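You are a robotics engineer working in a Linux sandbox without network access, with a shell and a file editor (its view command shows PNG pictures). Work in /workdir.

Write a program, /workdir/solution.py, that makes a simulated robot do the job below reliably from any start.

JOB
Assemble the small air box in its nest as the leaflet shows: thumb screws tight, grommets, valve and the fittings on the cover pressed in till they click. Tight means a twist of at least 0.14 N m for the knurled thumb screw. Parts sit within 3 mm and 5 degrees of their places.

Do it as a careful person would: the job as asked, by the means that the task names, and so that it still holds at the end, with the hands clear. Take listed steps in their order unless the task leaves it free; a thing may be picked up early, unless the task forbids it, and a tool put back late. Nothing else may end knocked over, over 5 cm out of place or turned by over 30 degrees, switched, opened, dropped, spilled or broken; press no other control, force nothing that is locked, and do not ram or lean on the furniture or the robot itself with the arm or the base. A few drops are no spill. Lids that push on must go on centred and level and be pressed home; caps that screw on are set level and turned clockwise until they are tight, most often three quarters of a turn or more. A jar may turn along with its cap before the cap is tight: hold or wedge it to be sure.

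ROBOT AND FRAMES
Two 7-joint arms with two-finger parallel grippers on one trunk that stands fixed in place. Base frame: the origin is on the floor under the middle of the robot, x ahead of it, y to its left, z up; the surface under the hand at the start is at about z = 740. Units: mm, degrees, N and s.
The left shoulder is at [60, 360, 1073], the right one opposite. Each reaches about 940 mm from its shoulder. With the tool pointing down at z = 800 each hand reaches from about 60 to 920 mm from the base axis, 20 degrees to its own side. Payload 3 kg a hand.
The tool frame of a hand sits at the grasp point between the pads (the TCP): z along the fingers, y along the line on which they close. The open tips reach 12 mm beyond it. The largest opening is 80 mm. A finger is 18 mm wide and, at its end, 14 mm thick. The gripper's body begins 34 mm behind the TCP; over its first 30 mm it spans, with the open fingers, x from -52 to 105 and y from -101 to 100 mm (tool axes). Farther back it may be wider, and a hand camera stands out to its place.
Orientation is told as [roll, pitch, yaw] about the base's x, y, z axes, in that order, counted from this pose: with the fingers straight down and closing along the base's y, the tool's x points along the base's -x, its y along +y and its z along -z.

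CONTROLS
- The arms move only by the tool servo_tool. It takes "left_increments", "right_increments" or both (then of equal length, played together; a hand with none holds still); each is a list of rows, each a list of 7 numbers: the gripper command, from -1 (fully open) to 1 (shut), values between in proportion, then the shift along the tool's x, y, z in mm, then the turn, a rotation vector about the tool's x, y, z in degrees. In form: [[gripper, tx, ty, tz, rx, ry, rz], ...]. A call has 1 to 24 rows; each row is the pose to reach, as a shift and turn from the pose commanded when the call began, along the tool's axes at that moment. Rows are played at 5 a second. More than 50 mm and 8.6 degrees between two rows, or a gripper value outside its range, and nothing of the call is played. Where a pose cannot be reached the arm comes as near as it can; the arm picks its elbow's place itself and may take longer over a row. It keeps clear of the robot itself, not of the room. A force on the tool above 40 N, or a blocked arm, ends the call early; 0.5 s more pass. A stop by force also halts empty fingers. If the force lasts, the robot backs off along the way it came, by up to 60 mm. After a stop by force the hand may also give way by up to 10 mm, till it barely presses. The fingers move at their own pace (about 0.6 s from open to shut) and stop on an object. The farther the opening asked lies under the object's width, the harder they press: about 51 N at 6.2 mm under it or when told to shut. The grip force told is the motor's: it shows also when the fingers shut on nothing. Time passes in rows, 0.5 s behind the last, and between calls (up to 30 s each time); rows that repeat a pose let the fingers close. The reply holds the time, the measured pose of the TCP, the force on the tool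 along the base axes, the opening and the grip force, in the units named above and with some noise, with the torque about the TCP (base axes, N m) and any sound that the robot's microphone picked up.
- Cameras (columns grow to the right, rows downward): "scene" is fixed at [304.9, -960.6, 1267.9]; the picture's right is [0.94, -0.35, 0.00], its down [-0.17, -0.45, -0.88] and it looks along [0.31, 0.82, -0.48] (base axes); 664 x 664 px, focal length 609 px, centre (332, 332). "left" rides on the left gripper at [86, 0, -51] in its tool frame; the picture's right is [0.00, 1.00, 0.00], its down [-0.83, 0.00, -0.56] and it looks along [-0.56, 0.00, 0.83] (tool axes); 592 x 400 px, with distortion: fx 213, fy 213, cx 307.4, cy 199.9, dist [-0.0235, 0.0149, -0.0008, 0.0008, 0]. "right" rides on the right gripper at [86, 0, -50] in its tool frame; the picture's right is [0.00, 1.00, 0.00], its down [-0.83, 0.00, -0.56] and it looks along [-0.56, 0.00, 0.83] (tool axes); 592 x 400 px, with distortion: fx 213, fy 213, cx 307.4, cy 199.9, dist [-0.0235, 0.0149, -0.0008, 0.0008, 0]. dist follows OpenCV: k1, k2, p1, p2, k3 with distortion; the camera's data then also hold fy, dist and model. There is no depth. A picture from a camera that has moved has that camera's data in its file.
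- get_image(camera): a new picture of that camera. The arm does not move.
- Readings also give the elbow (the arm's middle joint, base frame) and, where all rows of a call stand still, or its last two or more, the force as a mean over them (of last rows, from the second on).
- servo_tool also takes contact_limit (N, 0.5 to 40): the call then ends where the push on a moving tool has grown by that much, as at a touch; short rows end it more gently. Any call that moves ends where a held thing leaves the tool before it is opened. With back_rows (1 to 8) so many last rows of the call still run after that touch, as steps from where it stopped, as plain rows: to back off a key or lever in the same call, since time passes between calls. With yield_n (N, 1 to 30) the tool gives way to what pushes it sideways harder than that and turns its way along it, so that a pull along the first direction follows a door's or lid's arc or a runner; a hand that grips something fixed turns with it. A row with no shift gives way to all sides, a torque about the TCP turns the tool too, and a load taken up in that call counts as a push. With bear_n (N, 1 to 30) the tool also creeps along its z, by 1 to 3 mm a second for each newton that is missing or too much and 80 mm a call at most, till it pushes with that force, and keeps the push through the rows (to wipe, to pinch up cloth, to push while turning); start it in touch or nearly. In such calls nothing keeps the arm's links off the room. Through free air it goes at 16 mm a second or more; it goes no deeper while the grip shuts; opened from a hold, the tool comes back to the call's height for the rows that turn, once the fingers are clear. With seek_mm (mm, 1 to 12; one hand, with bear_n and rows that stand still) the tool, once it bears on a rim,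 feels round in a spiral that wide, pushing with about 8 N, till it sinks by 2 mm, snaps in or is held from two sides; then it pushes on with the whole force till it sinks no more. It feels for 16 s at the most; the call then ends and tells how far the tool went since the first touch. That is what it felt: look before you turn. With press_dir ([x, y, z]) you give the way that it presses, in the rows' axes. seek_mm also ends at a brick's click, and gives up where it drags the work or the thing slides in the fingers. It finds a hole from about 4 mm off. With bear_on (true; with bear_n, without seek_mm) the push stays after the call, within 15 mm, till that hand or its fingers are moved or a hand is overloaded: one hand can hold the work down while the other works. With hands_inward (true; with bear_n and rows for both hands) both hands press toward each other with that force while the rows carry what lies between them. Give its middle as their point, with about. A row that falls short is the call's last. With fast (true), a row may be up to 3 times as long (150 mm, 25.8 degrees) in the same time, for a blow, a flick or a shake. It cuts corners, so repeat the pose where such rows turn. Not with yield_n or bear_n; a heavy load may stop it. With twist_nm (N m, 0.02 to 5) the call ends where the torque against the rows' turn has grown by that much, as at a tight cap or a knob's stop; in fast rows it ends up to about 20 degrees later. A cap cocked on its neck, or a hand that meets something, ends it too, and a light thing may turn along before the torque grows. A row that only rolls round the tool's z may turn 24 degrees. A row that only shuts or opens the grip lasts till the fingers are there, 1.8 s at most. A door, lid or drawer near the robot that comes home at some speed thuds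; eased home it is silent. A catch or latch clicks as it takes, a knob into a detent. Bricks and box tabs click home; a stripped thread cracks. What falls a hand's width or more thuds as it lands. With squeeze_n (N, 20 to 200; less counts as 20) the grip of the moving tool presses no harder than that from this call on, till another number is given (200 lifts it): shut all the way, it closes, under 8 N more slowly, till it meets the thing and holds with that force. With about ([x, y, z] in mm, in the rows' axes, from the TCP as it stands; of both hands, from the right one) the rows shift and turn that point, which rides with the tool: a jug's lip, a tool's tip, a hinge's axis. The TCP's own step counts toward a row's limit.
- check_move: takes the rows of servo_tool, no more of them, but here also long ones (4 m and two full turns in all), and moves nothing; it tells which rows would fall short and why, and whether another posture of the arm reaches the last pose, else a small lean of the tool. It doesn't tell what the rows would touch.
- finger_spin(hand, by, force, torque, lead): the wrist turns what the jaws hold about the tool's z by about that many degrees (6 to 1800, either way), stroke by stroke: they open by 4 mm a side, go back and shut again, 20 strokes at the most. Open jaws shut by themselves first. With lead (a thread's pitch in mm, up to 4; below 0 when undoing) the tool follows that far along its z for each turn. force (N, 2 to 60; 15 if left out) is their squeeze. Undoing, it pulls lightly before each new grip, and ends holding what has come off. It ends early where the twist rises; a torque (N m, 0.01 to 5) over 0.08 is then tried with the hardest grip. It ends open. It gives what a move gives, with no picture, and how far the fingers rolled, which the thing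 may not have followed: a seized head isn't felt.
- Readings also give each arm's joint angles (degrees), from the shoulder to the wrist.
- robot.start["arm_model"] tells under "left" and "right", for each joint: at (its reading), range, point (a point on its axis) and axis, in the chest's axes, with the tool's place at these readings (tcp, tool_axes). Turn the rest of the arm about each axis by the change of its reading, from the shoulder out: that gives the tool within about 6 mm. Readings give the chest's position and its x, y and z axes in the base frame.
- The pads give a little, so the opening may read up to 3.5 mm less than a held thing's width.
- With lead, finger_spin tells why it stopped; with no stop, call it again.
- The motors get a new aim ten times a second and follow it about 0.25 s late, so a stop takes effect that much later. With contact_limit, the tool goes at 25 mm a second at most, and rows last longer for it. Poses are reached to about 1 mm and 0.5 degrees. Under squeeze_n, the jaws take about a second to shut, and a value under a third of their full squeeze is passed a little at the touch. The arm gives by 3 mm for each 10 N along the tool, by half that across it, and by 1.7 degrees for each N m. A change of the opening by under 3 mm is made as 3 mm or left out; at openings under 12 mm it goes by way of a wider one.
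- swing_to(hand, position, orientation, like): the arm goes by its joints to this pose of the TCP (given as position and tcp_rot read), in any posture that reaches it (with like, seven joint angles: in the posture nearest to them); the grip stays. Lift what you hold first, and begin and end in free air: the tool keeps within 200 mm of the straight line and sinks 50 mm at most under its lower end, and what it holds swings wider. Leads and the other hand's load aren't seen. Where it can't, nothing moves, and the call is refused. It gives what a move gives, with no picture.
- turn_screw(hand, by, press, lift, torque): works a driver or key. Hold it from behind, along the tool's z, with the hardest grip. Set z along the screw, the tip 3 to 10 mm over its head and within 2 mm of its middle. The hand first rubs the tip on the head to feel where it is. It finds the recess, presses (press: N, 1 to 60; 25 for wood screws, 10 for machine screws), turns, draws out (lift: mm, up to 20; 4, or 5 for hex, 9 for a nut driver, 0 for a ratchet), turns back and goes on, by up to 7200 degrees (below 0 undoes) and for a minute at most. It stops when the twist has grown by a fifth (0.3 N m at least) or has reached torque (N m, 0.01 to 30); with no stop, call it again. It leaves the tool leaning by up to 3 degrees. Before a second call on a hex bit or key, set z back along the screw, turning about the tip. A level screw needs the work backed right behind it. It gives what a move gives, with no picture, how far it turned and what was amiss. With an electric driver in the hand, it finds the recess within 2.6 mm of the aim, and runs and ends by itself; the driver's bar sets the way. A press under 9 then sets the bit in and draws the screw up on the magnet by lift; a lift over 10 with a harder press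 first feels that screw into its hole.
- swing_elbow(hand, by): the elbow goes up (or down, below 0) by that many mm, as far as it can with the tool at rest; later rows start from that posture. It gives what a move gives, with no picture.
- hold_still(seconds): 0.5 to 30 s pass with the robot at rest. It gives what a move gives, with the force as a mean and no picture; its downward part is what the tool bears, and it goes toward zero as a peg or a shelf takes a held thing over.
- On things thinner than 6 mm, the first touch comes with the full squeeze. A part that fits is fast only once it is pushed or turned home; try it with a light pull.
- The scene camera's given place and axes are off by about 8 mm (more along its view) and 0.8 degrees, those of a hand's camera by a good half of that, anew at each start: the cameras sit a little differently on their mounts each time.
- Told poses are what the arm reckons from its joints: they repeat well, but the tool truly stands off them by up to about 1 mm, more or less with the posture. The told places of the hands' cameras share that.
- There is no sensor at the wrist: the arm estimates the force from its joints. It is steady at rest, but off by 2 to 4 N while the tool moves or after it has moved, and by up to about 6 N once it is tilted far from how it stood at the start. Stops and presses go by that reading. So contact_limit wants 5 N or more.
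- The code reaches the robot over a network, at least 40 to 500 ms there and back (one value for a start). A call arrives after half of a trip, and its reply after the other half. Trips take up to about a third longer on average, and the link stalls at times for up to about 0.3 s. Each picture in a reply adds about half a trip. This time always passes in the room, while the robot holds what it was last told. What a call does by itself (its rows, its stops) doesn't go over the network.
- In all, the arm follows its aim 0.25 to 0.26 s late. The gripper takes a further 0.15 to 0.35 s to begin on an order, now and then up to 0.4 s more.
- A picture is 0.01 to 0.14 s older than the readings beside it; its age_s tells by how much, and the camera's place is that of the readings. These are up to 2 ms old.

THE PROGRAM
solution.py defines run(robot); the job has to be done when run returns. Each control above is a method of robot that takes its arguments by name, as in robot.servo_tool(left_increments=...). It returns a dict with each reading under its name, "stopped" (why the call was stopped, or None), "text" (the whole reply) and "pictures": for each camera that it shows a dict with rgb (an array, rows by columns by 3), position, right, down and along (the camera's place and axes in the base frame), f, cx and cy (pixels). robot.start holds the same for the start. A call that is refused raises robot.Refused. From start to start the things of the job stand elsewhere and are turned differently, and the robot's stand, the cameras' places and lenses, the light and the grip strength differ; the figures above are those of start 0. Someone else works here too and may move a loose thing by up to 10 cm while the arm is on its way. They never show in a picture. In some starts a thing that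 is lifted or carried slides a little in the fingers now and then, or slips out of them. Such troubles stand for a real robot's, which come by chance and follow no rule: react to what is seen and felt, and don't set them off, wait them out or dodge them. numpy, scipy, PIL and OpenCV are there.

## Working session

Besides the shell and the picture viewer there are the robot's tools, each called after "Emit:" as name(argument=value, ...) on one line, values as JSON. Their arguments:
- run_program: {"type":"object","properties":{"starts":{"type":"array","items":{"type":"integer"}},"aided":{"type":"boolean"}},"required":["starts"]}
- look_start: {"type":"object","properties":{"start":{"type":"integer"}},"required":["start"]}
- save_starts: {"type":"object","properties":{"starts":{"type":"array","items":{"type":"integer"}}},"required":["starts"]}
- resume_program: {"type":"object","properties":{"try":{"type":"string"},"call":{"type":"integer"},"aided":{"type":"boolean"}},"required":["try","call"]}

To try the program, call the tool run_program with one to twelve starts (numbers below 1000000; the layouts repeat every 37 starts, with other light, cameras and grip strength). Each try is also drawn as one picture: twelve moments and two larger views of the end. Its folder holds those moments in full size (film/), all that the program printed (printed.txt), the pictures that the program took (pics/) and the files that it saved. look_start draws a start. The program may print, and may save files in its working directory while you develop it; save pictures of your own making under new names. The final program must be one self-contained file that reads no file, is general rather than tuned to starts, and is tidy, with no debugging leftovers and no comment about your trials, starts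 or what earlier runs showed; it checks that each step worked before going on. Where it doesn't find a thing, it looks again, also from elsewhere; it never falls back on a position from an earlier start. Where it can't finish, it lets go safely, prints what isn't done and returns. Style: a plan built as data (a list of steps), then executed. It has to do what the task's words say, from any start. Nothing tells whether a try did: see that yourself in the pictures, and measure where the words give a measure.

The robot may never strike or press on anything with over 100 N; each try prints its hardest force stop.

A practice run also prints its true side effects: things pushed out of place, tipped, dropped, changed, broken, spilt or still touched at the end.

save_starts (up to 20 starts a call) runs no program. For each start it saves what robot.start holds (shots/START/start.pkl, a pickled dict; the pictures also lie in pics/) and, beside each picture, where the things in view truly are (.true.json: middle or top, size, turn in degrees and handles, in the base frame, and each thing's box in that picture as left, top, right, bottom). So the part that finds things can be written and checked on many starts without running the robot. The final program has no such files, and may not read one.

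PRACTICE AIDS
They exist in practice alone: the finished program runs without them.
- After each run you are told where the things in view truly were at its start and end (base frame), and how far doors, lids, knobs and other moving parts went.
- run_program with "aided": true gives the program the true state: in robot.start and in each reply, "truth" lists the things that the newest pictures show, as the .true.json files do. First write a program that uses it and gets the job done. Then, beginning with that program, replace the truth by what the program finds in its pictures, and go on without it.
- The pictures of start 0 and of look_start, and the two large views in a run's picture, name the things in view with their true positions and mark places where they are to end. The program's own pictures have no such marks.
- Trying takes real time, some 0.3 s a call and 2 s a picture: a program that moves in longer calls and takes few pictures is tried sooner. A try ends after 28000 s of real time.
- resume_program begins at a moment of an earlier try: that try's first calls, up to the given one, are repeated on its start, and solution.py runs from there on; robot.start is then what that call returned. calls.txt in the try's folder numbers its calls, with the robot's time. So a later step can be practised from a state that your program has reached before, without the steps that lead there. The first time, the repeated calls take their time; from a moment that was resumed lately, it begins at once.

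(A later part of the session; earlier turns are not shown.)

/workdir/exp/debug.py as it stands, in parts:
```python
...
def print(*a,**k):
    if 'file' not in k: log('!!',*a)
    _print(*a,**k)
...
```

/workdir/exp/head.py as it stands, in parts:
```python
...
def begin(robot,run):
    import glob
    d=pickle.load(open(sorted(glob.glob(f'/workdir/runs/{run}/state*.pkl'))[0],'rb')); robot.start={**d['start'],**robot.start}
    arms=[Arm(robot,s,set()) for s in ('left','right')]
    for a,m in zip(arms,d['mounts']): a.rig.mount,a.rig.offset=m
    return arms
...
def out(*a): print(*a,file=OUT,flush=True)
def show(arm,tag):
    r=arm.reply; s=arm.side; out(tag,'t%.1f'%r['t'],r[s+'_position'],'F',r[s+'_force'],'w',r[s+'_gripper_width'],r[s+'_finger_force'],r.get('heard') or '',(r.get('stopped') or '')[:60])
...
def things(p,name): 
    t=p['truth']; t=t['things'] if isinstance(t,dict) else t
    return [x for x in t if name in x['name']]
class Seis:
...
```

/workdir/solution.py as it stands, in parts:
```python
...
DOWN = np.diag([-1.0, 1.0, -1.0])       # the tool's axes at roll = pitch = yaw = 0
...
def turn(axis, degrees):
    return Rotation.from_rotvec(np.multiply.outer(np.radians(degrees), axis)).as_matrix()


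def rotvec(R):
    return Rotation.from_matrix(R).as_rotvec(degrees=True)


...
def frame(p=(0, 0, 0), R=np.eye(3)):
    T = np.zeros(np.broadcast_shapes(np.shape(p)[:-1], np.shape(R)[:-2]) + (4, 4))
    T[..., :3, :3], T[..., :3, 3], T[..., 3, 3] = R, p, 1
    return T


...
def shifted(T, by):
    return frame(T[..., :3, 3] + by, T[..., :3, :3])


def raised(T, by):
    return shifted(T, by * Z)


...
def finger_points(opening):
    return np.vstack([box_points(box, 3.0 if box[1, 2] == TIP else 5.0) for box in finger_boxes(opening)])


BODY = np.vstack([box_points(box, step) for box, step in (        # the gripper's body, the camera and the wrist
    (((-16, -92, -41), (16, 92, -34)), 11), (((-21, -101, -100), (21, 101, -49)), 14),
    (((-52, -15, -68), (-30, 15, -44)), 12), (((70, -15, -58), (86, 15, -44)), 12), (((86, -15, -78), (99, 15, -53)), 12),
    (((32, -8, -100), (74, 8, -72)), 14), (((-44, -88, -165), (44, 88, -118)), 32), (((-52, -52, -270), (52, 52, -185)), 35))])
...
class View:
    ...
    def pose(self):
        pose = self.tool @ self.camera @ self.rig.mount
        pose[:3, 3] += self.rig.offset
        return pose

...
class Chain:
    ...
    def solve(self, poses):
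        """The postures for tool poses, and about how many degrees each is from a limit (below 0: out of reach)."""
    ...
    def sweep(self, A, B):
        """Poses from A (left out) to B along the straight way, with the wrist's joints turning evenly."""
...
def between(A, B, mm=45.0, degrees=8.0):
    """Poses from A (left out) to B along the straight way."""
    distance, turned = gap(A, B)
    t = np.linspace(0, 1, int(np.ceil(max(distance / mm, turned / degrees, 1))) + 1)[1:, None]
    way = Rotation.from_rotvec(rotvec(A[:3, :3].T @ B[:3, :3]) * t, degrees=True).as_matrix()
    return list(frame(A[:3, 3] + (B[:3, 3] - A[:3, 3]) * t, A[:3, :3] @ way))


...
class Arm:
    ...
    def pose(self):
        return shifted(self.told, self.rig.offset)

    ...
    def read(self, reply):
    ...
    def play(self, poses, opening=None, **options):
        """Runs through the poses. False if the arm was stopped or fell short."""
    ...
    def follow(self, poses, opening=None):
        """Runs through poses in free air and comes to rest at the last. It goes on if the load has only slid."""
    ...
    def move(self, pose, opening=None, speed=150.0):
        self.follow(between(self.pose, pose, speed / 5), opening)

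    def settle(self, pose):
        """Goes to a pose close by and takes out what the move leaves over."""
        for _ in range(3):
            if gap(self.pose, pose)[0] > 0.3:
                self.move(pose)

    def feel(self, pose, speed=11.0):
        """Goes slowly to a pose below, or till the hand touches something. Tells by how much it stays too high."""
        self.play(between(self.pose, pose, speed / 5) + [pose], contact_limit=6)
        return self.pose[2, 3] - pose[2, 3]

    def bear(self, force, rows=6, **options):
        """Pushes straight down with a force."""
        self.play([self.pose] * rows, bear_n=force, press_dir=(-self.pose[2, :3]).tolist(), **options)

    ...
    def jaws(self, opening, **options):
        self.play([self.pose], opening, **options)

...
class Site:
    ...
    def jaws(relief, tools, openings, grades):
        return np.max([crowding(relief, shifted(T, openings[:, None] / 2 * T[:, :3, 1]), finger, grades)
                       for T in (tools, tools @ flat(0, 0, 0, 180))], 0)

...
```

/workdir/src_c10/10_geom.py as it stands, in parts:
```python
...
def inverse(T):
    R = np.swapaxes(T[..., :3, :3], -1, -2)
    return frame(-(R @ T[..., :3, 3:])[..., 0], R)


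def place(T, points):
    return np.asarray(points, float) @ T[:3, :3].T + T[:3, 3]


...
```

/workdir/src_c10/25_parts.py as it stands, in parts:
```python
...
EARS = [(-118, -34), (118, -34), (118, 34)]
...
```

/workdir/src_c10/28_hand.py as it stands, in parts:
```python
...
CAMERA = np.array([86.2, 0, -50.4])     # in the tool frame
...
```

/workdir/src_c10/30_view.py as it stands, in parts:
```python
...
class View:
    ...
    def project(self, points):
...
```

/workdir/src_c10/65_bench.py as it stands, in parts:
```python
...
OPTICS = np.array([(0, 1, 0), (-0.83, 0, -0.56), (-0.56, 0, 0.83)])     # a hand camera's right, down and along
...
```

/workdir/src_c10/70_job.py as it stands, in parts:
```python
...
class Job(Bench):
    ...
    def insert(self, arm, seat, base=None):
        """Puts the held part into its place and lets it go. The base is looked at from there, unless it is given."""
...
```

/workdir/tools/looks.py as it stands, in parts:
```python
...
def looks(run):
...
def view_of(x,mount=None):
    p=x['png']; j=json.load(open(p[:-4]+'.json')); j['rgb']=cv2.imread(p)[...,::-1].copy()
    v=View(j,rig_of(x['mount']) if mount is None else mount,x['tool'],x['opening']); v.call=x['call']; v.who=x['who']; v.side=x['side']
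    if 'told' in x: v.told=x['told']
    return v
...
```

View /workdir/runs/044_start123/film.png

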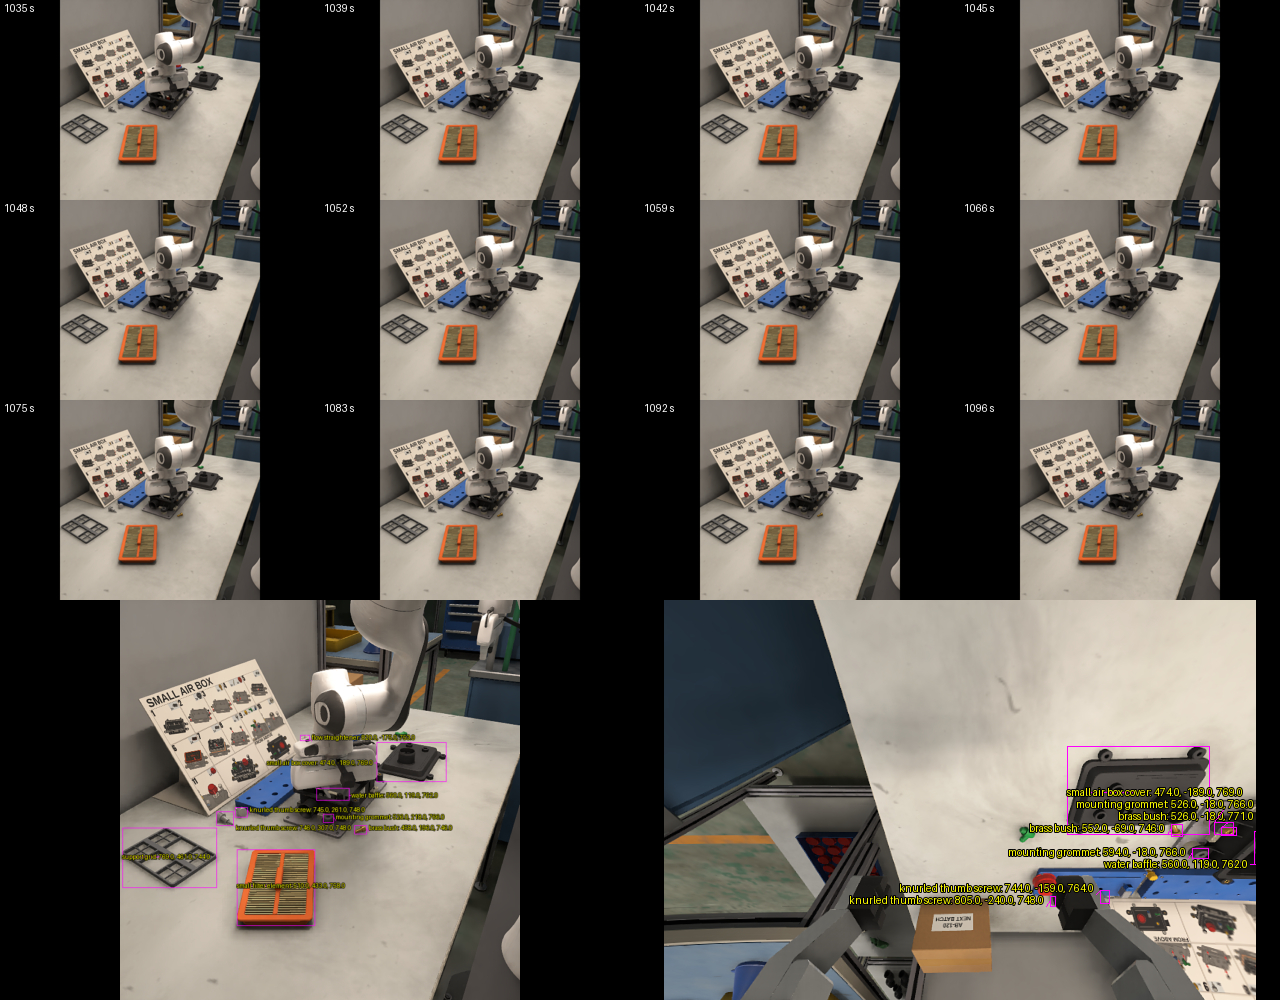

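```bash
cd /workdir && cat >> exp/head.py <<'EOF'
def where(S,*names): return ' '.join(n[:2]+' '+' '.join("%.0f,%.0f,%.0ft%s"%(*x['centre'],x.get('tilt')) for x in things(S.p,n)) for n in names)
def go(A,T,**k): return A.play(between(A.pose,T,12)+[T],**k)
EOF
cat src/[1-8]*.py exp/head.py > solution.py && cat >> solution.py <<'EOF'

def run(robot):
    L,R=begin(robot,'042_start123'); L.asked=0.76*15.5
    S=Seis(robot); top=L.pose
    def rep(tag): show(L,tag); out('      ',S()[:12],where(S,'valve','baffle','grommet'))
    hi=raised(top,3); go(L,hi)
    for rnd in range(2):
      for d in (Y,-X,X):
        L.play(between(L.pose,shifted(hi,45*d),3)+[shifted(hi,45*d)],contact_limit=8); rep(f'push{d}')
        go(L,hi)
    rep('back')
    for dx,dy in [(0,0),(1,0),(-1,0),(0,1),(0,-1)]:
        T=shifted(top,(dx,dy,-1.5)); go(L,T); L.settle(T); L.jaws(28); rep(f'drop {dx},{dy}')
        v=things(S.p,'valve')[0]
        if v['tilt']>12 or v['centre'][2]<764: break
        T=raised(top,-5); go(L,T); L.settle(T); L.jaws(18.7); L.jaws(15.3); L.jaws(11.8); rep('  grip')
        go(L,hi); rep('  lift')
EOF
```

```text
(no output)
```

Emit:
resume_program(try="042_start123", call=642, aided=true)

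```text
start 123: the program ran to its end; ended at 1075 s after 27 calls; force stops 0; side effects: none; picture: runs/045_start123/film.png
truly, at the start (base frame, mm): water baffle middle [658.0, -430.0, 751.0], turned 113.0 degrees; support grid middle [769.0, 461.0, 744.0], turned 173.0 degrees; small filter element middle [510.0, 433.0, 758.0], turned 119.0 degrees; small air box cover middle [474.0, -189.0, 769.0], turned 92.0 degrees; brass bush middle [669.0, 201.0, 752.0], turned -94.0 degrees; brass bush middle [672.0, 21.0, 755.0], turned -2.0 degrees; brass bush middle [773.0, -56.0, 752.0], turned 48.0 degrees; flow straightener middle [820.0, -175.0, 753.0], turned 21.0 degrees; mounting grommet middle [475.0, 270.0, 749.0], turned -52.0 degrees; mounting grommet middle [680.0, 362.0, 749.0], turned -70.0 degrees; mounting grommet middle [730.0, -238.0, 762.0], turned -76.0 degrees; knurled thumb screw middle [745.0, 261.0, 748.0], turned 21.0 degrees; knurled thumb screw middle [746.0, 307.0, 748.0], turned -140.0 degrees; knurled thumb screw middle [805.0, -240.0, 748.0], turned -22.0 degrees; knurled thumb screw middle [744.0, -159.0, 764.0], turned -163.0 degrees; drain valve middle [669.0, 286.0, 749.0], turned -118.0 degrees
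truly, at the end (base frame, mm): water baffle middle [561.0, 118.0, 762.0], turned -90.0 degrees; support grid middle [769.0, 461.0, 744.0], turned 173.0 degrees; small filter element middle [510.0, 433.0, 758.0], turned 119.0 degrees; small air box cover middle [474.0, -189.0, 769.0], turned 92.0 degrees; brass bush middle [526.0, -18.0, 771.0], turned -62.0 degrees; brass bush middle [526.0, 219.0, 771.0], turned -33.0 degrees; brass bush middle [594.0, -18.0, 770.0], turned -137.0 degrees; flow straightener middle [820.0, -175.0, 753.0], turned 21.0 degrees; mounting grommet middle [526.0, -17.0, 766.0], turned -115.0 degrees; mounting grommet middle [526.0, 219.0, 766.0], turned -135.0 degrees; mounting grommet middle [594.0, -18.0, 766.0], turned 112.0 degrees; knurled thumb screw middle [745.0, 261.0, 748.0], turned 21.0 degrees; knurled thumb screw middle [746.0, 307.0, 748.0], turned -140.0 degrees; knurled thumb screw middle [805.0, -240.0, 748.0], turned -22.0 degrees; knurled thumb screw middle [744.0, -159.0, 764.0], turned -163.0 degrees; drain valve middle [541.0, 157.0, 765.0], turned -93.0 degrees
```

```bash
cd /workdir; cat runs/045*/out.txt | cut -c1-150
```

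```text
push[0. 1. 0.] t1041.0 [541.4, 163.5, 788.4] F [-0.1, -1.9, 0.5] w 14.7 20.4  stopped in row 8 (left hand): the force on the tool changed 
       [0 0 0] sc   va 536,169,776t4 ba 559,118,762t0 gr 526,-18,766t0 526,218,766t0 594,-17,766t0
push[-1. -0. -0.] t1045.4 [525.8, 150.9, 789.0] F [2.0, -0.2, 2.5] w 14.7 20.3 pop, pop stopped in row 9 (left hand): the force on the tool changed 
       [123 15 55]  va 521,156,777t4 ba 560,118,762t0 gr 525,-18,766t0 524,218,766t2 593,-18,766t1
push[1. 0. 0.] t1051.4 [586.9, 150.6, 787.2] F [-2.1, 1.5, 1.3] w 14.7 20.7  
       [0 15 1] sc  va 582,156,775t4 ba 561,118,762t0 gr 526,-17,766t0 526,219,766t0 594,-18,766t0
push[0. 1. 0.] t1055.8 [542.4, 163.4, 787.9] F [-0.2, -2.0, 0.9] w 14.7 20.7  stopped in row 8 (left hand): the force on the tool changed 
       [0 1 1] sc   va 537,169,776t5 ba 561,119,762t0 gr 526,-18,766t0 526,218,766t0 595,-17,766t0
push[-1. -0. -0.] t1060.0 [526.0, 151.2, 788.7] F [2.9, 0.8, 2.1] w 14.7 20.9  stopped in row 8 (left hand): the force on the tool changed 
       [0 0 0] sc   va 521,157,777t4 ba 560,119,762t0 gr 525,-18,766t0 525,218,767t0 594,-17,767t0
push[1. 0. 0.] t1066.0 [586.6, 150.8, 786.8] F [-4.4, -0.4, 1.7] w 14.7 20.7  
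       [0 1 1] sc   va 582,156,775t5 ba 561,118,762t0 gr 526,-17,766t0 526,219,766t0 594,-18,766t0
back t1068.2 [542.5, 150.9, 787.1] F [0.6, 0.3, 0.7] w 14.7 20.6  
       [0 0 0] sc   va 537,156,775t5 ba 561,118,762t0 gr 526,-17,766t0 526,219,766t0 594,-18,766t0
drop 0,0 t1074.8 [541.3, 150.5, 783.8] F [-1.2, 1.0, 0.3] w 27.8 0.1  
       [0 0 0] sc   va 541,157,765t36 ba 561,118,762t0 gr 526,-17,766t0 526,219,766t0 594,-18,766t0
```

```bash
cd /workdir && cat tools/looks.py | head -40; ls runs/042_start123/pics | wc -l; python3 - <<'EOF'
import sys; sys.path.insert(0,'tools')
from looks import *
Ls=looks('042_start123')
for i,l in enumerate(Ls[:140]):
    H=[T for k,T in l['things'] if k=='housing']
    if not H: continue
    e=place(inverse(H[0]),place(l['tool'],CAMERA))
    if np.linalg.norm(e)<230: print(i,l['call'],l['who'],e.round(),end=' | ')
EOF
```

```text
from dev import *
import json
def looks(run):
    d=sorted(glob.glob(f'/workdir/runs/{run}*'))[0]; out=[]
    with open(d+'/looks.pkl','rb') as f:
        while True:
            try: x=pickle.load(f)
            except EOFError: break
            x['dir']=d; out.append(x)
    P=sorted((p for p in glob.glob(d+'/pics/*.png') if re.search(r'/\d+_(left|right).png',p) and '/000_' not in p),key=lambda p:int(p.split('/')[-1].split('_')[0]))
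    for x,p in zip(out,P[max(len(P)-len(out),0):] if len(P)>len(out)+1 else P): x['png']=p
    return out
def view_of(x,mount=None):
    p=x['png']; j=json.load(open(p[:-4]+'.json')); j['rgb']=cv2.imread(p)[...,::-1].copy()
    v=View(j,rig_of(x['mount']) if mount is None else mount,x['tool'],x['opening']); v.call=x['call']; v.who=x['who']; v.side=x['side']
    if 'told' in x: v.told=x['told']
    return v
def things_of(x): return [Thing(k,SHAPES[k],T.astype(float),1) for k,T in x['things']]
def held_of(x): return x['held'] and Thing(x['held'][0],SHAPES[x['held'][0]],shifted(x['tool'],rig_of(x['mount']).offset)@x['held'][1])
def dT(T):
    R=T[:3,:3]; l=angle(R[:,2],-Z); return f"{'u' if R[2,0]>0 else 'd'}{l:.0f}"+(f"r{abs(angle(R[:,1],Z)-90):.0f}" if abs(R[2,1])>.1 else '')+f"y{heading(T@frame(R=DOWN)):.0f}"
def dway(r): return r and ' > '.join(f'{"LR"[m.arm]}{"*"*m.start.pinched} w{m.width:.0f}/{m.opening:.0f} {dT(m.take)}-{dT(m.give)} t{tilt(m.end.thing.pose):.0f}{"H"*bool(m.end.seat)} ({m.effort:.1f}/{m.price:.1f})' for m in r)
def fake_job(start,things):
    j=Job(SimpleNamespace(start=start),Counter(s[1].kind for s in PLAN if Job.fit_part in s)); j.things=things; return j
def job_at(run,call):
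    x=[x for x in looks(run) if x['call']<=call][-1]; return fake_job(pickle.load(open(sorted(glob.glob(x['dir']+'/state*.pkl'))[0],'rb'))['start'],things_of(x))
def dsite(s):
    p=(s.prices+s.grasps[2]).min(0); out={}
    for k in np.argsort(p):
        if p[k]<np.inf: G=s.grasps[0][k]; out.setdefault((round(s.grasps[1][k]),round(np.degrees(np.arctan2(G[2,0],-G[2,2])))),round(p[k],1))
    return ' '.join(f'w{w}a{a}:{v}' for (w,a),v in sorted(out.items()))
774
12 27 look_round [-36.  98. 187.] | 23 54 look_round [-36.  71. 180.] | 39 88 look_round [127. -23. 188.] | 49 124 insert [-33. -35. 110.] | 50 133 has_slid [-35. -34.  92.] | 51 135 insert [-34. -34. 112.] | 52 139 insert [-14. -34.  51.] | 53 143 insert [-16. -34.  47.] | 54 180 insert [-15. -34.  48.] | 55 184 insert [-19. -33.  59.] | 56 188 insert [-20. -33.  59.] | 57 235 recover [-18. -34.  78.] | 60 256 look_round [-186.   75.  100.] | 65 285 has_slid [-206.  -32.   87.] | 67 301 look_round [-170.    4.  100.] | 68 306 look_round [-120. -114.  121.] | 71 320 insert [ 37. -32. 116.] | 72 324 insert [ 41. -33. 121.] | 73 333 has_slid [ 41. -34. 101.] | 74 335 insert [ 41. -35. 119.] | 75 341 has_slid [ 42. -35. 102.] | 76 358 look_round [  53. -165.  104.] | 83 389 has_slid [203.  34.  90.] | 84 404 look_round [ 50. 163. 125.] | 85 407 look_round [  3.  68. 105.] | 86 409 look_round [123.  35. 104.] | 87 413 take [ 39.  38. 121.] | 88 422 take [ 39.  38. 121.] | 93 466 look_round [-57. 187. 102.] | 94 471 look_round [-101.   50.  124.] | 95 475 take [-102.   36.  134.] | 96 483 take [-101.   36.  134.] | 97 486 insert [ 46. -35. 149.] | 98 492 has_slid [ 47. -34. 125.] | 100 509 look_round [156. 125. 102.] | 104 531 insert [ 69.  33. 165.] | 105 553 has_slid [ 67.  32. 140.] | 111 584 insert [-18.  87. 118.]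 | 112 587 insert [-19.  86. 120.] | 113 596 has_slid [-19.  86.  84.] | 114 603 look_round [-18.  18. 162.] | 115 605 look_round [ 67.   2. 121.] | 116 607 look_round [-104.    1.  120.] | 119 622 look_round [-109.   64.   97.] | 122 638 insert [-104.  -71.  120.] | 123 656 look_round [-140.  -34.  155.] | 125 662 look_round [-74.  43. 120.] | 127 674 look_round [-41. -12. 207.] | 128 676 look_round [-26.  81. 186.] | 131 687 look_round [ 82. -64. 132.] | 136 704 look_round [-116.   -6.   94.] | 137 708 take [-127.   14.  115.] | 138 715 take [-127.   14.  115.] | 
```

```bash
cd /workdir && python3 - <<'EOF'
import sys; sys.path.insert(0,'tools')
from looks import *
Ls=looks('042_start123')
ims=[]
for i,pt in ((60,(-110,-20,15)),(67,(-110,-20,15)),(68,(-110,-40,15)),(76,(80,-50,15)),(86,(100,0,15)),(100,(100,40,15))):
    l=Ls[i]; v=view_of(l); H=[T for k,T in l['things'] if k=='housing'][0]
    u,w=v.project(place(H,pt)).astype(int); u=np.clip(u,110,482); w=np.clip(w,80,320)
    im=v.rgb[w-80:w+80,u-110:u+110]; im=(255*(im/255.)**0.6).astype('u1')
    ims.append(cv2.resize(im,None,fx=2.6,fy=2.6,interpolation=cv2.INTER_CUBIC))
cv2.imwrite('v/b.png',np.vstack([np.hstack(ims[:2]),np.hstack(ims[2:4]),np.hstack(ims[4:])])[...,::-1])
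EOF
```

```text
(no output)
```

View /workdir/v/b.png

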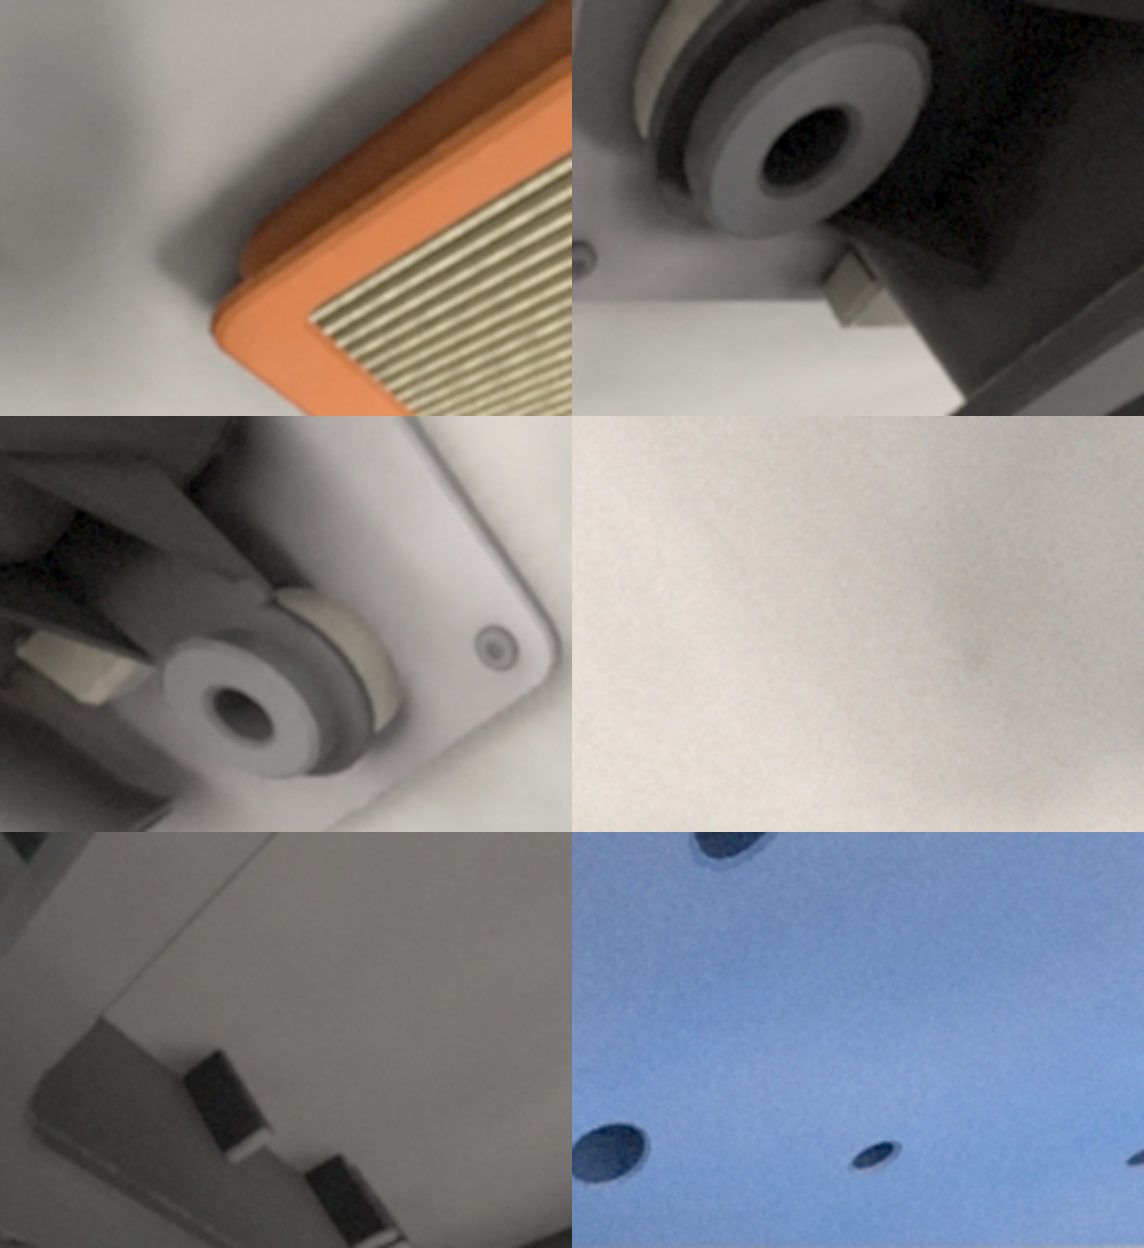

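```bash
cd /workdir && python3 - <<'EOF'
import sys; sys.path.insert(0,'tools')
from looks import *
cands=[]
for run in ('042_start123','042_start117','042_start122','042_start124','042_start115','042_start121'):
  Ls=looks(run)
  for i,l in enumerate(Ls[:260]):
    H=[T for k,T in l['things'] if k=='housing']
    if not H or 'png' not in l: continue
    T=l['tool']; e=place(inverse(H[0]),place(T,CAMERA))
    for k,ear in enumerate(EARS):
        p=np.array([*ear,18.]); r=e-p; d=np.linalg.norm(r); el=np.degrees(np.arcsin(r[2]/d))
        q=OPTICS@place(inverse(T),place(H[0],p)-0)-OPTICS@CAMERA
        if d<170 and q[2]>0 and abs(q[0])<q[2] and -0.8*q[2]<q[1]<0.1*q[2] and (r[0]*np.sign(ear[0])>5 or el>78): cands.append((el,d,run,i,k))
low=sorted(cands)[:6]; top=sorted([c for c in cands if c[0]>78],key=lambda c:c[3])[:3]
ims=[]
for el,d,run,i,k in low+top:
    l=looks(run)[i]; v=view_of(l); H=[T for kk,T in l['things'] if kk=='housing'][0]
    u,w=v.project(place(H,(*EARS[k],18))).astype(int); u=np.clip(u,60,532); w=np.clip(w,55,345)
    im=v.rgb[w-55:w+55,u-60:u+60]; im=(255*(im/255.)**0.6).astype('u1'); print(round(el),round(d),run,i,k)
    ims.append(cv2.resize(im,None,fx=3.2,fy=3.2,interpolation=cv2.INTER_CUBIC))
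ims+=[0*ims[0]]*9
cv2.imwrite('v/b.png',np.vstack([np.hstack(ims[k:k+3]) for k in (0,3,6)])[...,::-1])
EOF
```

```text
9 111 042_start122 157 2
10 106 042_start122 157 1
10 110 042_start122 224 2
11 112 042_start122 158 2
12 108 042_start122 158 1
13 112 042_start122 160 2
81 153 042_start121 104 1
80 164 042_start121 119 2
81 139 042_start123 123 0
```

View /workdir/v/b.png

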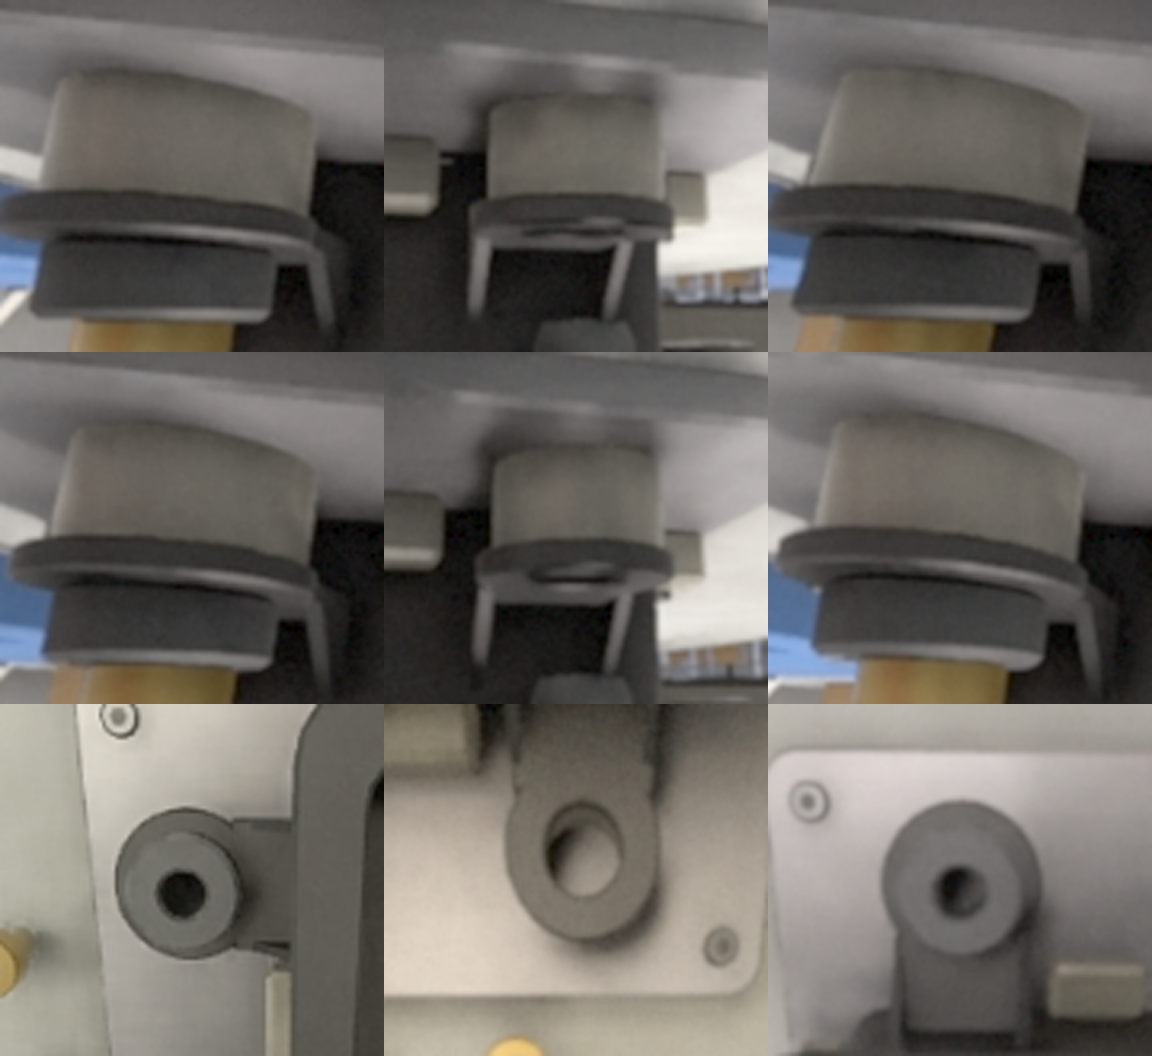

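```bash
cd /workdir && cat src/[1-8]*.py exp/head.py > solution.py && cat >> solution.py <<'EOF'

def run(robot):
    L,R=begin(robot,'042_start123'); L.asked=0.76*15.5
    S=Seis(robot); top=L.pose; cmd=[top]
    def to(T,n=1,hold=1,**k):
        steps=inverse(cmd[0])@np.array(between(cmd[0],T,n)+[T]*hold)
        rows=np.c_[np.full(len(steps),1-L.asked/40),steps[:,:3,3],rotvec(steps[:,:3,:3])]
        L.read(robot.servo_tool(left_increments=rows.tolist(),**k)); cmd[0]=L.pose if L.trouble else T
    def rep(tag): r=L.reply; out(tag,np.round(L.pose[:3,3]-top[:3,3],1),r['left_force'],r.get('heard') or '',L.trouble[30:60],S()[:12],where(S,'valve','baffle'))
    for d in [(1,0),(-1,0),(0,1),(0,-1),(1,0),(-1,0),(1,1),(-1,-1),(1.5,0),(-1.5,0)]:
        T=shifted(top,(*d,0)); to(T,5)
        to(raised(T,-3),1.5); to(raised(T,-6.5),0.4); rep(f'{d}')
        to(raised(T,-3),0.5); to(T,2); rep('     up')
EOF
```

```text
(no output)
```

Emit:
resume_program(try="042_start123", call=642, aided=true)

```text
start 123: the program ran to its end; ended at 1137 s after 71 calls; force stops 0; side effects: ab drain is still touched; picture: runs/046_start123/film.png
truly, at the start (base frame, mm): water baffle middle [658.0, -430.0, 751.0], turned 113.0 degrees; support grid middle [769.0, 461.0, 744.0], turned 173.0 degrees; small filter element middle [510.0, 433.0, 758.0], turned 119.0 degrees; small air box cover middle [474.0, -189.0, 769.0], turned 92.0 degrees; brass bush middle [669.0, 201.0, 752.0], turned -94.0 degrees; brass bush middle [672.0, 21.0, 755.0], turned -2.0 degrees; brass bush middle [773.0, -56.0, 752.0], turned 48.0 degrees; flow straightener middle [820.0, -175.0, 753.0], turned 21.0 degrees; mounting grommet middle [475.0, 270.0, 749.0], turned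 -52.0 degrees; mounting grommet middle [680.0, 362.0, 749.0], turned -70.0 degrees; mounting grommet middle [730.0, -238.0, 762.0], turned -76.0 degrees; knurled thumb screw middle [745.0, 261.0, 748.0], turned 21.0 degrees; knurled thumb screw middle [746.0, 307.0, 748.0], turned -140.0 degrees; knurled thumb screw middle [805.0, -240.0, 748.0], turned -22.0 degrees; knurled thumb screw middle [744.0, -159.0, 764.0], turned -163.0 degrees; drain valve middle [669.0, 286.0, 749.0], turned -118.0 degrees
truly, at the end (base frame, mm): water baffle middle [560.0, 118.0, 762.0], turned -90.0 degrees; support grid middle [769.0, 461.0, 744.0], turned 173.0 degrees; small filter element middle [510.0, 433.0, 758.0], turned 119.0 degrees; small air box cover middle [474.0, -189.0, 769.0], turned 92.0 degrees; brass bush middle [527.0, -18.0, 771.0], turned -74.0 degrees; brass bush middle [537.0, 349.0, 770.0], turned 13.0 degrees; brass bush middle [594.0, -18.0, 770.0], turned -162.0 degrees; flow straightener middle [820.0, -175.0, 753.0], turned 21.0 degrees; mounting grommet middle [527.0, -18.0, 766.0], turned -114.0 degrees; mounting grommet middle [525.0, 218.0, 766.0], turned -134.0 degrees; mounting grommet middle [594.0, -18.0, 766.0], turned 107.0 degrees; knurled thumb screw middle [745.0, 261.0, 748.0], turned 21.0 degrees; knurled thumb screw middle [746.0, 307.0, 748.0], turned -140.0 degrees; knurled thumb screw middle [805.0, -240.0, 748.0], turned -22.0 degrees; knurled thumb screw middle [744.0, -159.0, 764.0], turned -163.0 degrees; drain valve middle [536.0, 156.0, 774.0], turned -88.0 degrees
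```

```bash
cd /workdir; cat runs/046*/out.txt | cut -c1-150
```

```text
(1, 0) [ 1.2  0.1 -4.8] [-1.9, 1.4, 4.8]   [0 0 0] sc   va 538,156,768t2 ba 559,119,762t0
     up [ 0.9  0.  -0.2] [-1.1, 0.8, 0.1]   [0 0 0] sc   va 538,156,772t2 ba 559,119,762t0
(-1, 0) [ 0.2  0.6 -4.6] [1.0, 2.9, 3.3]   [0 0 0] sc   va 537,156,768t1 ba 559,118,762t0
     up [-0.5  0.  -0.3] [-0.9, 0.5, 0.5]   [0 0 0] sc   va 536,156,773t2 ba 559,118,762t0
(0, 1) [ 0.   0.7 -5.1] [-1.6, 1.2, 5.1]   [0 0 0] sc   va 537,157,768t3 ba 559,119,762t0
     up [-0.4  0.9 -0.3] [-0.5, 0.0, -0.5]   [0 0 0] sc   va 537,157,772t3 ba 559,119,762t0
(0, -1) [ 0.4 -0.6 -4.8] [1.0, 2.0, 3.9]   [0 -1 1] sc  va 537,155,768t2 ba 560,118,762t0
     up [ 0.1 -0.6  0.2] [-0.5, 0.6, -0.1]   [0 -1 0] sc  va 537,155,773t2 ba 560,118,762t0
(1, 0) [ 1.1 -0.3 -5.4] [-1.7, 0.5, 4.3]   [45 58 41] s va 538,156,768t1 ba 559,118,762t0
     up [0.7 0.3 0.2] [-0.9, 1.1, -0.2]   [0 0 0] sc   va 538,156,773t1 ba 559,118,762t0
(-1, 0) [-0.5  0.4 -5.5] [-0.3, 1.0, 2.5] pop  [111 0 42] s va 537,156,768t6 ba 560,117,762t0
     up [-0.7  0.3 -0.5] [-0.9, 2.1, -0.4]   [0 0 0] sc   va 537,156,773t6 ba 560,117,762t0
(1, 1) [ 0.4  0.8 -5.3] [-2.6, 1.9, 2.9]   [3 0 17] sc  va 538,157,768t5 ba 561,118,762t0
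     up [ 0.8  1.1 -0.4] [0.3, 0.5, -0.9]   [45 0 49] sc va 538,157,773t4 ba 561,119,762t0
(-1, -1) [-0.3 -0.9 -5.2] [-0.4, 1.4, 2.9]   [0 0 0] sc   va 537,155,768t4 ba 561,119,762t0
     up [-1.4 -0.8  0.1] [-0.4, 0.8, -1.1]   [-1 0 35] sc va 536,155,774t4 ba 560,117,762t0
(1.5, 0) [ 1.   0.  -5.8] [-2.3, 0.1, 4.0]   [35 0 1] sc  va 538,156,768t3 ba 560,118,762t0
     up [ 1.5  0.9 -0.6] [-1.3, 1.4, -1.1]   [0 0 0] sc   va 539,157,773t3 ba 560,118,762t0
(-1.5, 0) [-1.3 -0.1 -5. ] [-1.7, 1.0, 5.7]   [0 0 0] sc   va 536,156,768t3 ba 560,118,762t0
     up [-1.4  0.5  0.2] [-0.5, 1.1, 0.1]   [16 0 1] sc  va 536,156,774t7 ba 560,118,762t0
```

```bash
cd /workdir && cat src/[1-8]*.py exp/head.py > solution.py && cat >> solution.py <<'EOF'

def run(robot):
    L,R=begin(robot,'042_start123'); L.asked=0.76*15.5
    S=Seis(robot); top=L.pose; cmd=[top]
    H=frame((560,6,815),turn(Z,90)@turn(Y,-28)@DOWN); out(R.chain.solve(H[None]))
    R.follow(R.chain.sweep(R.pose,raised(H,90)),0); R.move(raised(H,8)); R.feel(raised(H,-6)); show(R,'touch')
    R.bear(20,6,bear_on=True); show(R,'bear'); out(S()[:12])
    def to(T,n=1,hold=1,**k):
        steps=inverse(cmd[0])@np.array(between(cmd[0],T,n)+[T]*hold)
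        rows=np.c_[np.full(len(steps),1-L.asked/40),steps[:,:3,3],rotvec(steps[:,:3,:3])]
        L.read(robot.servo_tool(left_increments=rows.tolist(),**k)); cmd[0]=L.pose if L.trouble else T
    def rep(tag): r=L.reply; out(tag,np.round(L.pose[:3,3]-top[:3,3],1),r['left_force'],r['right_force'],r.get('heard') or '',L.trouble[30:60],S()[:12],where(S,'valve','baffle'))
    for d in [(1,0),(-1,0),(0,1),(0,-1),(1,0),(-1,0),(1,1),(-1,-1),(1.5,0),(-1.5,0)]:
        T=shifted(top,(*d,0)); to(T,5)
        to(raised(T,-6.5),1.5); rep(f'{d}')
        to(T,2); rep('     up')
EOF
```

```text
(no output)
```

Emit:
resume_program(try="042_start123", call=642, aided=true)

```text
start 123: the program ran to its end; ended at 1105 s after 56 calls; force stops 0; side effects: ab housing is still touched; ab drain is still touched; picture: runs/047_start123/film.png
truly, at the start (base frame, mm): water baffle middle [658.0, -430.0, 751.0], turned 113.0 degrees; support grid middle [769.0, 461.0, 744.0], turned 173.0 degrees; small filter element middle [510.0, 433.0, 758.0], turned 119.0 degrees; small air box cover middle [474.0, -189.0, 769.0], turned 92.0 degrees; brass bush middle [669.0, 201.0, 752.0], turned -94.0 degrees; brass bush middle [672.0, 21.0, 755.0], turned -2.0 degrees; brass bush middle [773.0, -56.0, 752.0], turned 48.0 degrees; flow straightener middle [820.0, -175.0, 753.0], turned 21.0 degrees; mounting grommet middle [475.0, 270.0, 749.0], turned -52.0 degrees; mounting grommet middle [680.0, 362.0, 749.0], turned -70.0 degrees; mounting grommet middle [730.0, -238.0, 762.0], turned -76.0 degrees; knurled thumb screw middle [745.0, 261.0, 748.0], turned 21.0 degrees; knurled thumb screw middle [746.0, 307.0, 748.0], turned -140.0 degrees; knurled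 thumb screw middle [805.0, -240.0, 748.0], turned -22.0 degrees; knurled thumb screw middle [744.0, -159.0, 764.0], turned -163.0 degrees; drain valve middle [669.0, 286.0, 749.0], turned -118.0 degrees
truly, at the end (base frame, mm): water baffle middle [560.0, 118.0, 762.0], turned -90.0 degrees; support grid middle [769.0, 461.0, 744.0], turned 173.0 degrees; small filter element middle [510.0, 433.0, 758.0], turned 119.0 degrees; small air box cover middle [474.0, -189.0, 769.0], turned 92.0 degrees; brass bush middle [526.0, -18.0, 770.0], turned 175.0 degrees; brass bush middle [527.0, 219.0, 770.0], turned -65.0 degrees; brass bush middle [594.0, -18.0, 770.0], turned 167.0 degrees; flow straightener middle [820.0, -175.0, 753.0], turned 21.0 degrees; mounting grommet middle [526.0, -18.0, 766.0], turned -115.0 degrees; mounting grommet middle [527.0, 218.0, 766.0], turned -135.0 degrees; mounting grommet middle [594.0, -18.0, 766.0], turned 112.0 degrees; knurled thumb screw middle [745.0, 261.0, 748.0], turned 21.0 degrees; knurled thumb screw middle [746.0, 307.0, 748.0], turned -140.0 degrees; drain valve middle [535.0, 156.0, 773.0], turned -88.0 degrees; breather elbow middle [566.0, -365.0, 748.0], turned 148.0 degrees; small air box housing middle [560.0, 100.0, 775.0], turned -90.0 degrees
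```

```bash
cd /workdir; cat runs/047*/out.txt | cut -c1-150
```

```text
(array([[  35.1,   58.7,   59.3,   26.5, -107.9]]), array([19.9]))
touch t1044.6 [559.9, 6.2, 818.0] F [1.4, -0.2, 0.7] w 0.0 37.9  stopped in row 5 (right hand): the force on the tool changed
bear t1046.6 [560.2, 6.5, 817.8] F [-4.3, -3.2, 19.9] w 0.0 38.1  
[0 0 0] sc  
(1, 0) [ 0.9 -0.4 -4.9] [-1.5, 0.3, 5.5] [-4.2, -3.3, 19.6]   [0 0 0] sc   va 538,156,768t3 ba 560,118,762t0
     up [0.6 0.1 0. ] [-1.0, -0.4, -0.4] [-4.3, -3.4, 19.9]   [0 0 0] sc   va 537,156,773t3 ba 560,118,762t0
(-1, 0) [ 0.4  0.  -5. ] [1.9, 1.1, 4.6] [-4.1, -3.1, 20.0]   [0 0 0] sc   va 537,156,768t2 ba 560,118,762t0
     up [-1.5  0.   0.2] [-1.0, -0.2, -0.5] [-4.2, -3.1, 20.1]   [0 0 0] sc   va 536,156,773t2 ba 560,118,762t0
(0, 1) [-0.3  0.6 -4.7] [-0.8, -0.1, 2.9] [-3.9, -2.9, 19.7]   [0 0 0] sc   va 537,156,768t3 ba 560,118,762t0
     up [-0.7  1.1  0. ] [-0.4, 1.7, -0.3] [-3.9, -3.1, 19.5]   [0 0 0] sc   va 537,157,773t3 ba 560,118,762t0
(0, -1) [-0.1  0.  -5. ] [-0.1, 3.8, 5.9] [-3.7, -2.9, 19.7]   [0 0 0] sc   va 537,156,768t3 ba 560,118,762t0
     up [-0.4 -1.2  0.2] [-1.1, 0.7, -0.3] [-3.9, -3.1, 19.8]   [0 0 0] sc   va 537,155,773t2 ba 560,118,762t0
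(1, 0) [ 1.4  0.3 -5. ] [-1.1, 1.6, 3.1] [-3.1, -2.1, 19.7]   [0 2 0] sc   va 538,156,768t2 ba 560,118,762t0
     up [0.7 0.7 0. ] [-0.5, 0.5, -0.4] [-3.5, -2.4, 19.6]   [0 0 0] sc   va 538,156,773t2 ba 560,118,762t0
(-1, 0) [-1.6 -0.3 -4.3] [-0.4, 1.7, 5.1] [-3.1, -2.1, 19.7]   [0 0 0] sc   va 536,156,769t2 ba 560,118,762t0
     up [-1.8  0.2  0.5] [-1.5, 1.5, -1.5] [-3.3, -2.3, 20.1]   [0 0 0] sc   va 535,156,774t2 ba 560,118,762t0
(1, 1) [ 0.8  0.5 -5.3] [-1.6, 1.2, 4.1] [-3.3, -2.0, 19.7]   [0 0 0] sc   va 538,156,768t3 ba 560,118,762t0
     up [0.6 0.9 0.1] [0.0, -0.3, -0.4] [-3.4, -2.2, 19.9]   [0 0 0] sc   va 538,157,773t3 ba 560,118,762t0
(-1, -1) [-1.4 -1.2 -4.2] [-3.8, 0.9, 5.5] [-3.0, -2.2, 19.6]   [0 0 0] sc   va 536,155,769t2 ba 560,118,762t0
     up [-1.5 -0.6  0.5] [-0.1, 0.3, -0.3] [-3.4, -2.3, 19.9]   [0 0 0] sc   va 536,155,774t2 ba 560,118,762t0
(1.5, 0) [ 0.9  0.4 -5.2] [-3.5, 3.5, 4.8] [-3.2, -2.1, 19.7]   [0 0 0] sc   va 538,156,768t2 ba 560,118,762t0
     up [ 1.4 -0.1  0.6] [-0.6, 0.5, -1.2] [-3.5, -2.3, 20.0]   [0 0 0] sc   va 538,156,774t2 ba 560,118,762t0
(-1.5, 0) [-1.8  0.  -4.3] [-2.4, 1.7, 5.1] [-3.1, -2.1, 19.6]   [0 0 0] sc   va 535,156,769t2 ba 560,118,762t0
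     up [-1.8  0.4 -0.4] [0.3, 0.0, -1.4] [-3.4, -2.2, 19.6]   [0 0 0] sc   va 535,156,773t2 ba 560,118,762t0
```

```bash
cd /workdir && cat src/[1-8]*.py exp/head.py > solution.py && cat >> solution.py <<'EOF'

def run(robot):
    from scipy.spatial import cKDTree
    L,R=begin(robot,'042_start123'); L.asked=0.76*15.5
    S=Seis(robot); top=L.pose; cmd=[top]
    Rr=turn(Z,90)@turn(Y,-42)@DOWN
    H=frame((526,-18,783.5),Rr)@frame((-7,0,-12)); out(R.chain.solve(H[None]),H[:3,3])
    R.follow(R.chain.sweep(R.pose,raised(H,90)),0); R.move(raised(H,10)); R.feel(raised(H,-6)); show(R,'touch')
    R.bear(20,6,bear_on=True); show(R,'bear'); out(S()[:12])
    def to(T,n=1,hold=1,**k):
        steps=inverse(cmd[0])@np.array(between(cmd[0],T,n)+[T]*hold)
        rows=np.c_[np.full(len(steps),1-L.asked/40),steps[:,:3,3],rotvec(steps[:,:3,:3])]
        L.read(robot.servo_tool(left_increments=rows.tolist(),**k)); cmd[0]=L.pose if L.trouble else T
    def rep(tag): r=L.reply; out(tag,np.round(L.pose[:3,3]-top[:3,3],1),r['left_force'],r['right_force'],r.get('heard') or '',L.trouble[30:60],S()[:12],where(S,'valve','baffle'))
    for d in [(1,0),(-1,0),(0,1),(0,-1),(1,0),(-1,0),(1,1),(-1,-1),(1.5,0),(-1.5,0)]:
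        T=shifted(top,(*d,0)); to(T,5)
        to(raised(T,-6.5),1.5); rep(f'{d}')
        to(T,2); rep('     up')
    to(raised(top,60),20)
    tree=cKDTree(place(R.pose,np.vstack([BODY,finger_points(0)])))
    for yaw,lean,x,z in ((-90,0,526,846),(0,0,526,846),(-45,0,560,846),(-90,0,526,790),(-90,-25,526,846),(-130,0,490,846)):
        A=frame((x,200,z),turn(Z,yaw)@turn(Y,lean)@DOWN); P=[A]+[shifted(A,(0,-60-9*k,0)) for k in range(23)]
        r=robot.check_move(**L.rows(P))
        out(yaw,lean,x,z,{k:v for k,v in r.items() if k not in('text','pictures')})
        out('   ',[(k+1,round(tree.query(place(T,np.vstack([BODY,finger_points(14)])))[0].min())) for k,T in enumerate(P)])
EOF
```

```text
(no output)
```

Emit:
resume_program(try="042_start123", call=642, aided=true)

```text
start 123: the program ran to its end; ended at 1109 s after 63 calls; force stops 0; side effects: ab bush is still touched; ab drain is still touched; picture: runs/048_start123/film.png
truly, at the start (base frame, mm): water baffle middle [658.0, -430.0, 751.0], turned 113.0 degrees; support grid middle [769.0, 461.0, 744.0], turned 173.0 degrees; small filter element middle [510.0, 433.0, 758.0], turned 119.0 degrees; small air box cover middle [474.0, -189.0, 769.0], turned 92.0 degrees; brass bush middle [669.0, 201.0, 752.0], turned -94.0 degrees; brass bush middle [672.0, 21.0, 755.0], turned -2.0 degrees; brass bush middle [773.0, -56.0, 752.0], turned 48.0 degrees; flow straightener middle [820.0, -175.0, 753.0], turned 21.0 degrees; mounting grommet middle [475.0, 270.0, 749.0], turned -52.0 degrees; mounting grommet middle [680.0, 362.0, 749.0], turned -70.0 degrees; mounting grommet middle [730.0, -238.0, 762.0], turned -76.0 degrees; knurled thumb screw middle [745.0, 261.0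, 748.0], turned 21.0 degrees; knurled thumb screw middle [746.0, 307.0, 748.0], turned -140.0 degrees; knurled thumb screw middle [805.0, -240.0, 748.0], turned -22.0 degrees; knurled thumb screw middle [744.0, -159.0, 764.0], turned -163.0 degrees; drain valve middle [669.0, 286.0, 749.0], turned -118.0 degrees
truly, at the end (base frame, mm): water baffle middle [560.0, 118.0, 762.0], turned -90.0 degrees; support grid middle [769.0, 461.0, 744.0], turned 173.0 degrees; small filter element middle [510.0, 433.0, 758.0], turned 119.0 degrees; small air box cover middle [474.0, -189.0, 769.0], turned 92.0 degrees; brass bush middle [527.0, -18.0, 770.0], turned -178.0 degrees; brass bush middle [645.0, 230.0, 746.0], turned -149.0 degrees; brass bush middle [595.0, -17.0, 771.0], turned 178.0 degrees; mounting grommet middle [527.0, -18.0, 766.0], turned -110.0 degrees; mounting grommet middle [525.0, 218.0, 768.0], turned -139.0 degrees; mounting grommet middle [595.0, -17.0, 766.0], turned 113.0 degrees; knurled thumb screw middle [745.0, 261.0, 748.0], turned 21.0 degrees; knurled thumb screw middle [746.0, 307.0, 748.0], turned -140.0 degrees; drain valve middle [536.0, 156.0, 838.0], turned -90.0 degrees; small air box housing middle [560.0, 100.0, 776.0], turned -90.0 degrees; leaflet middle [894.0, 100.0, 873.0], turned -90.0 degrees
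```

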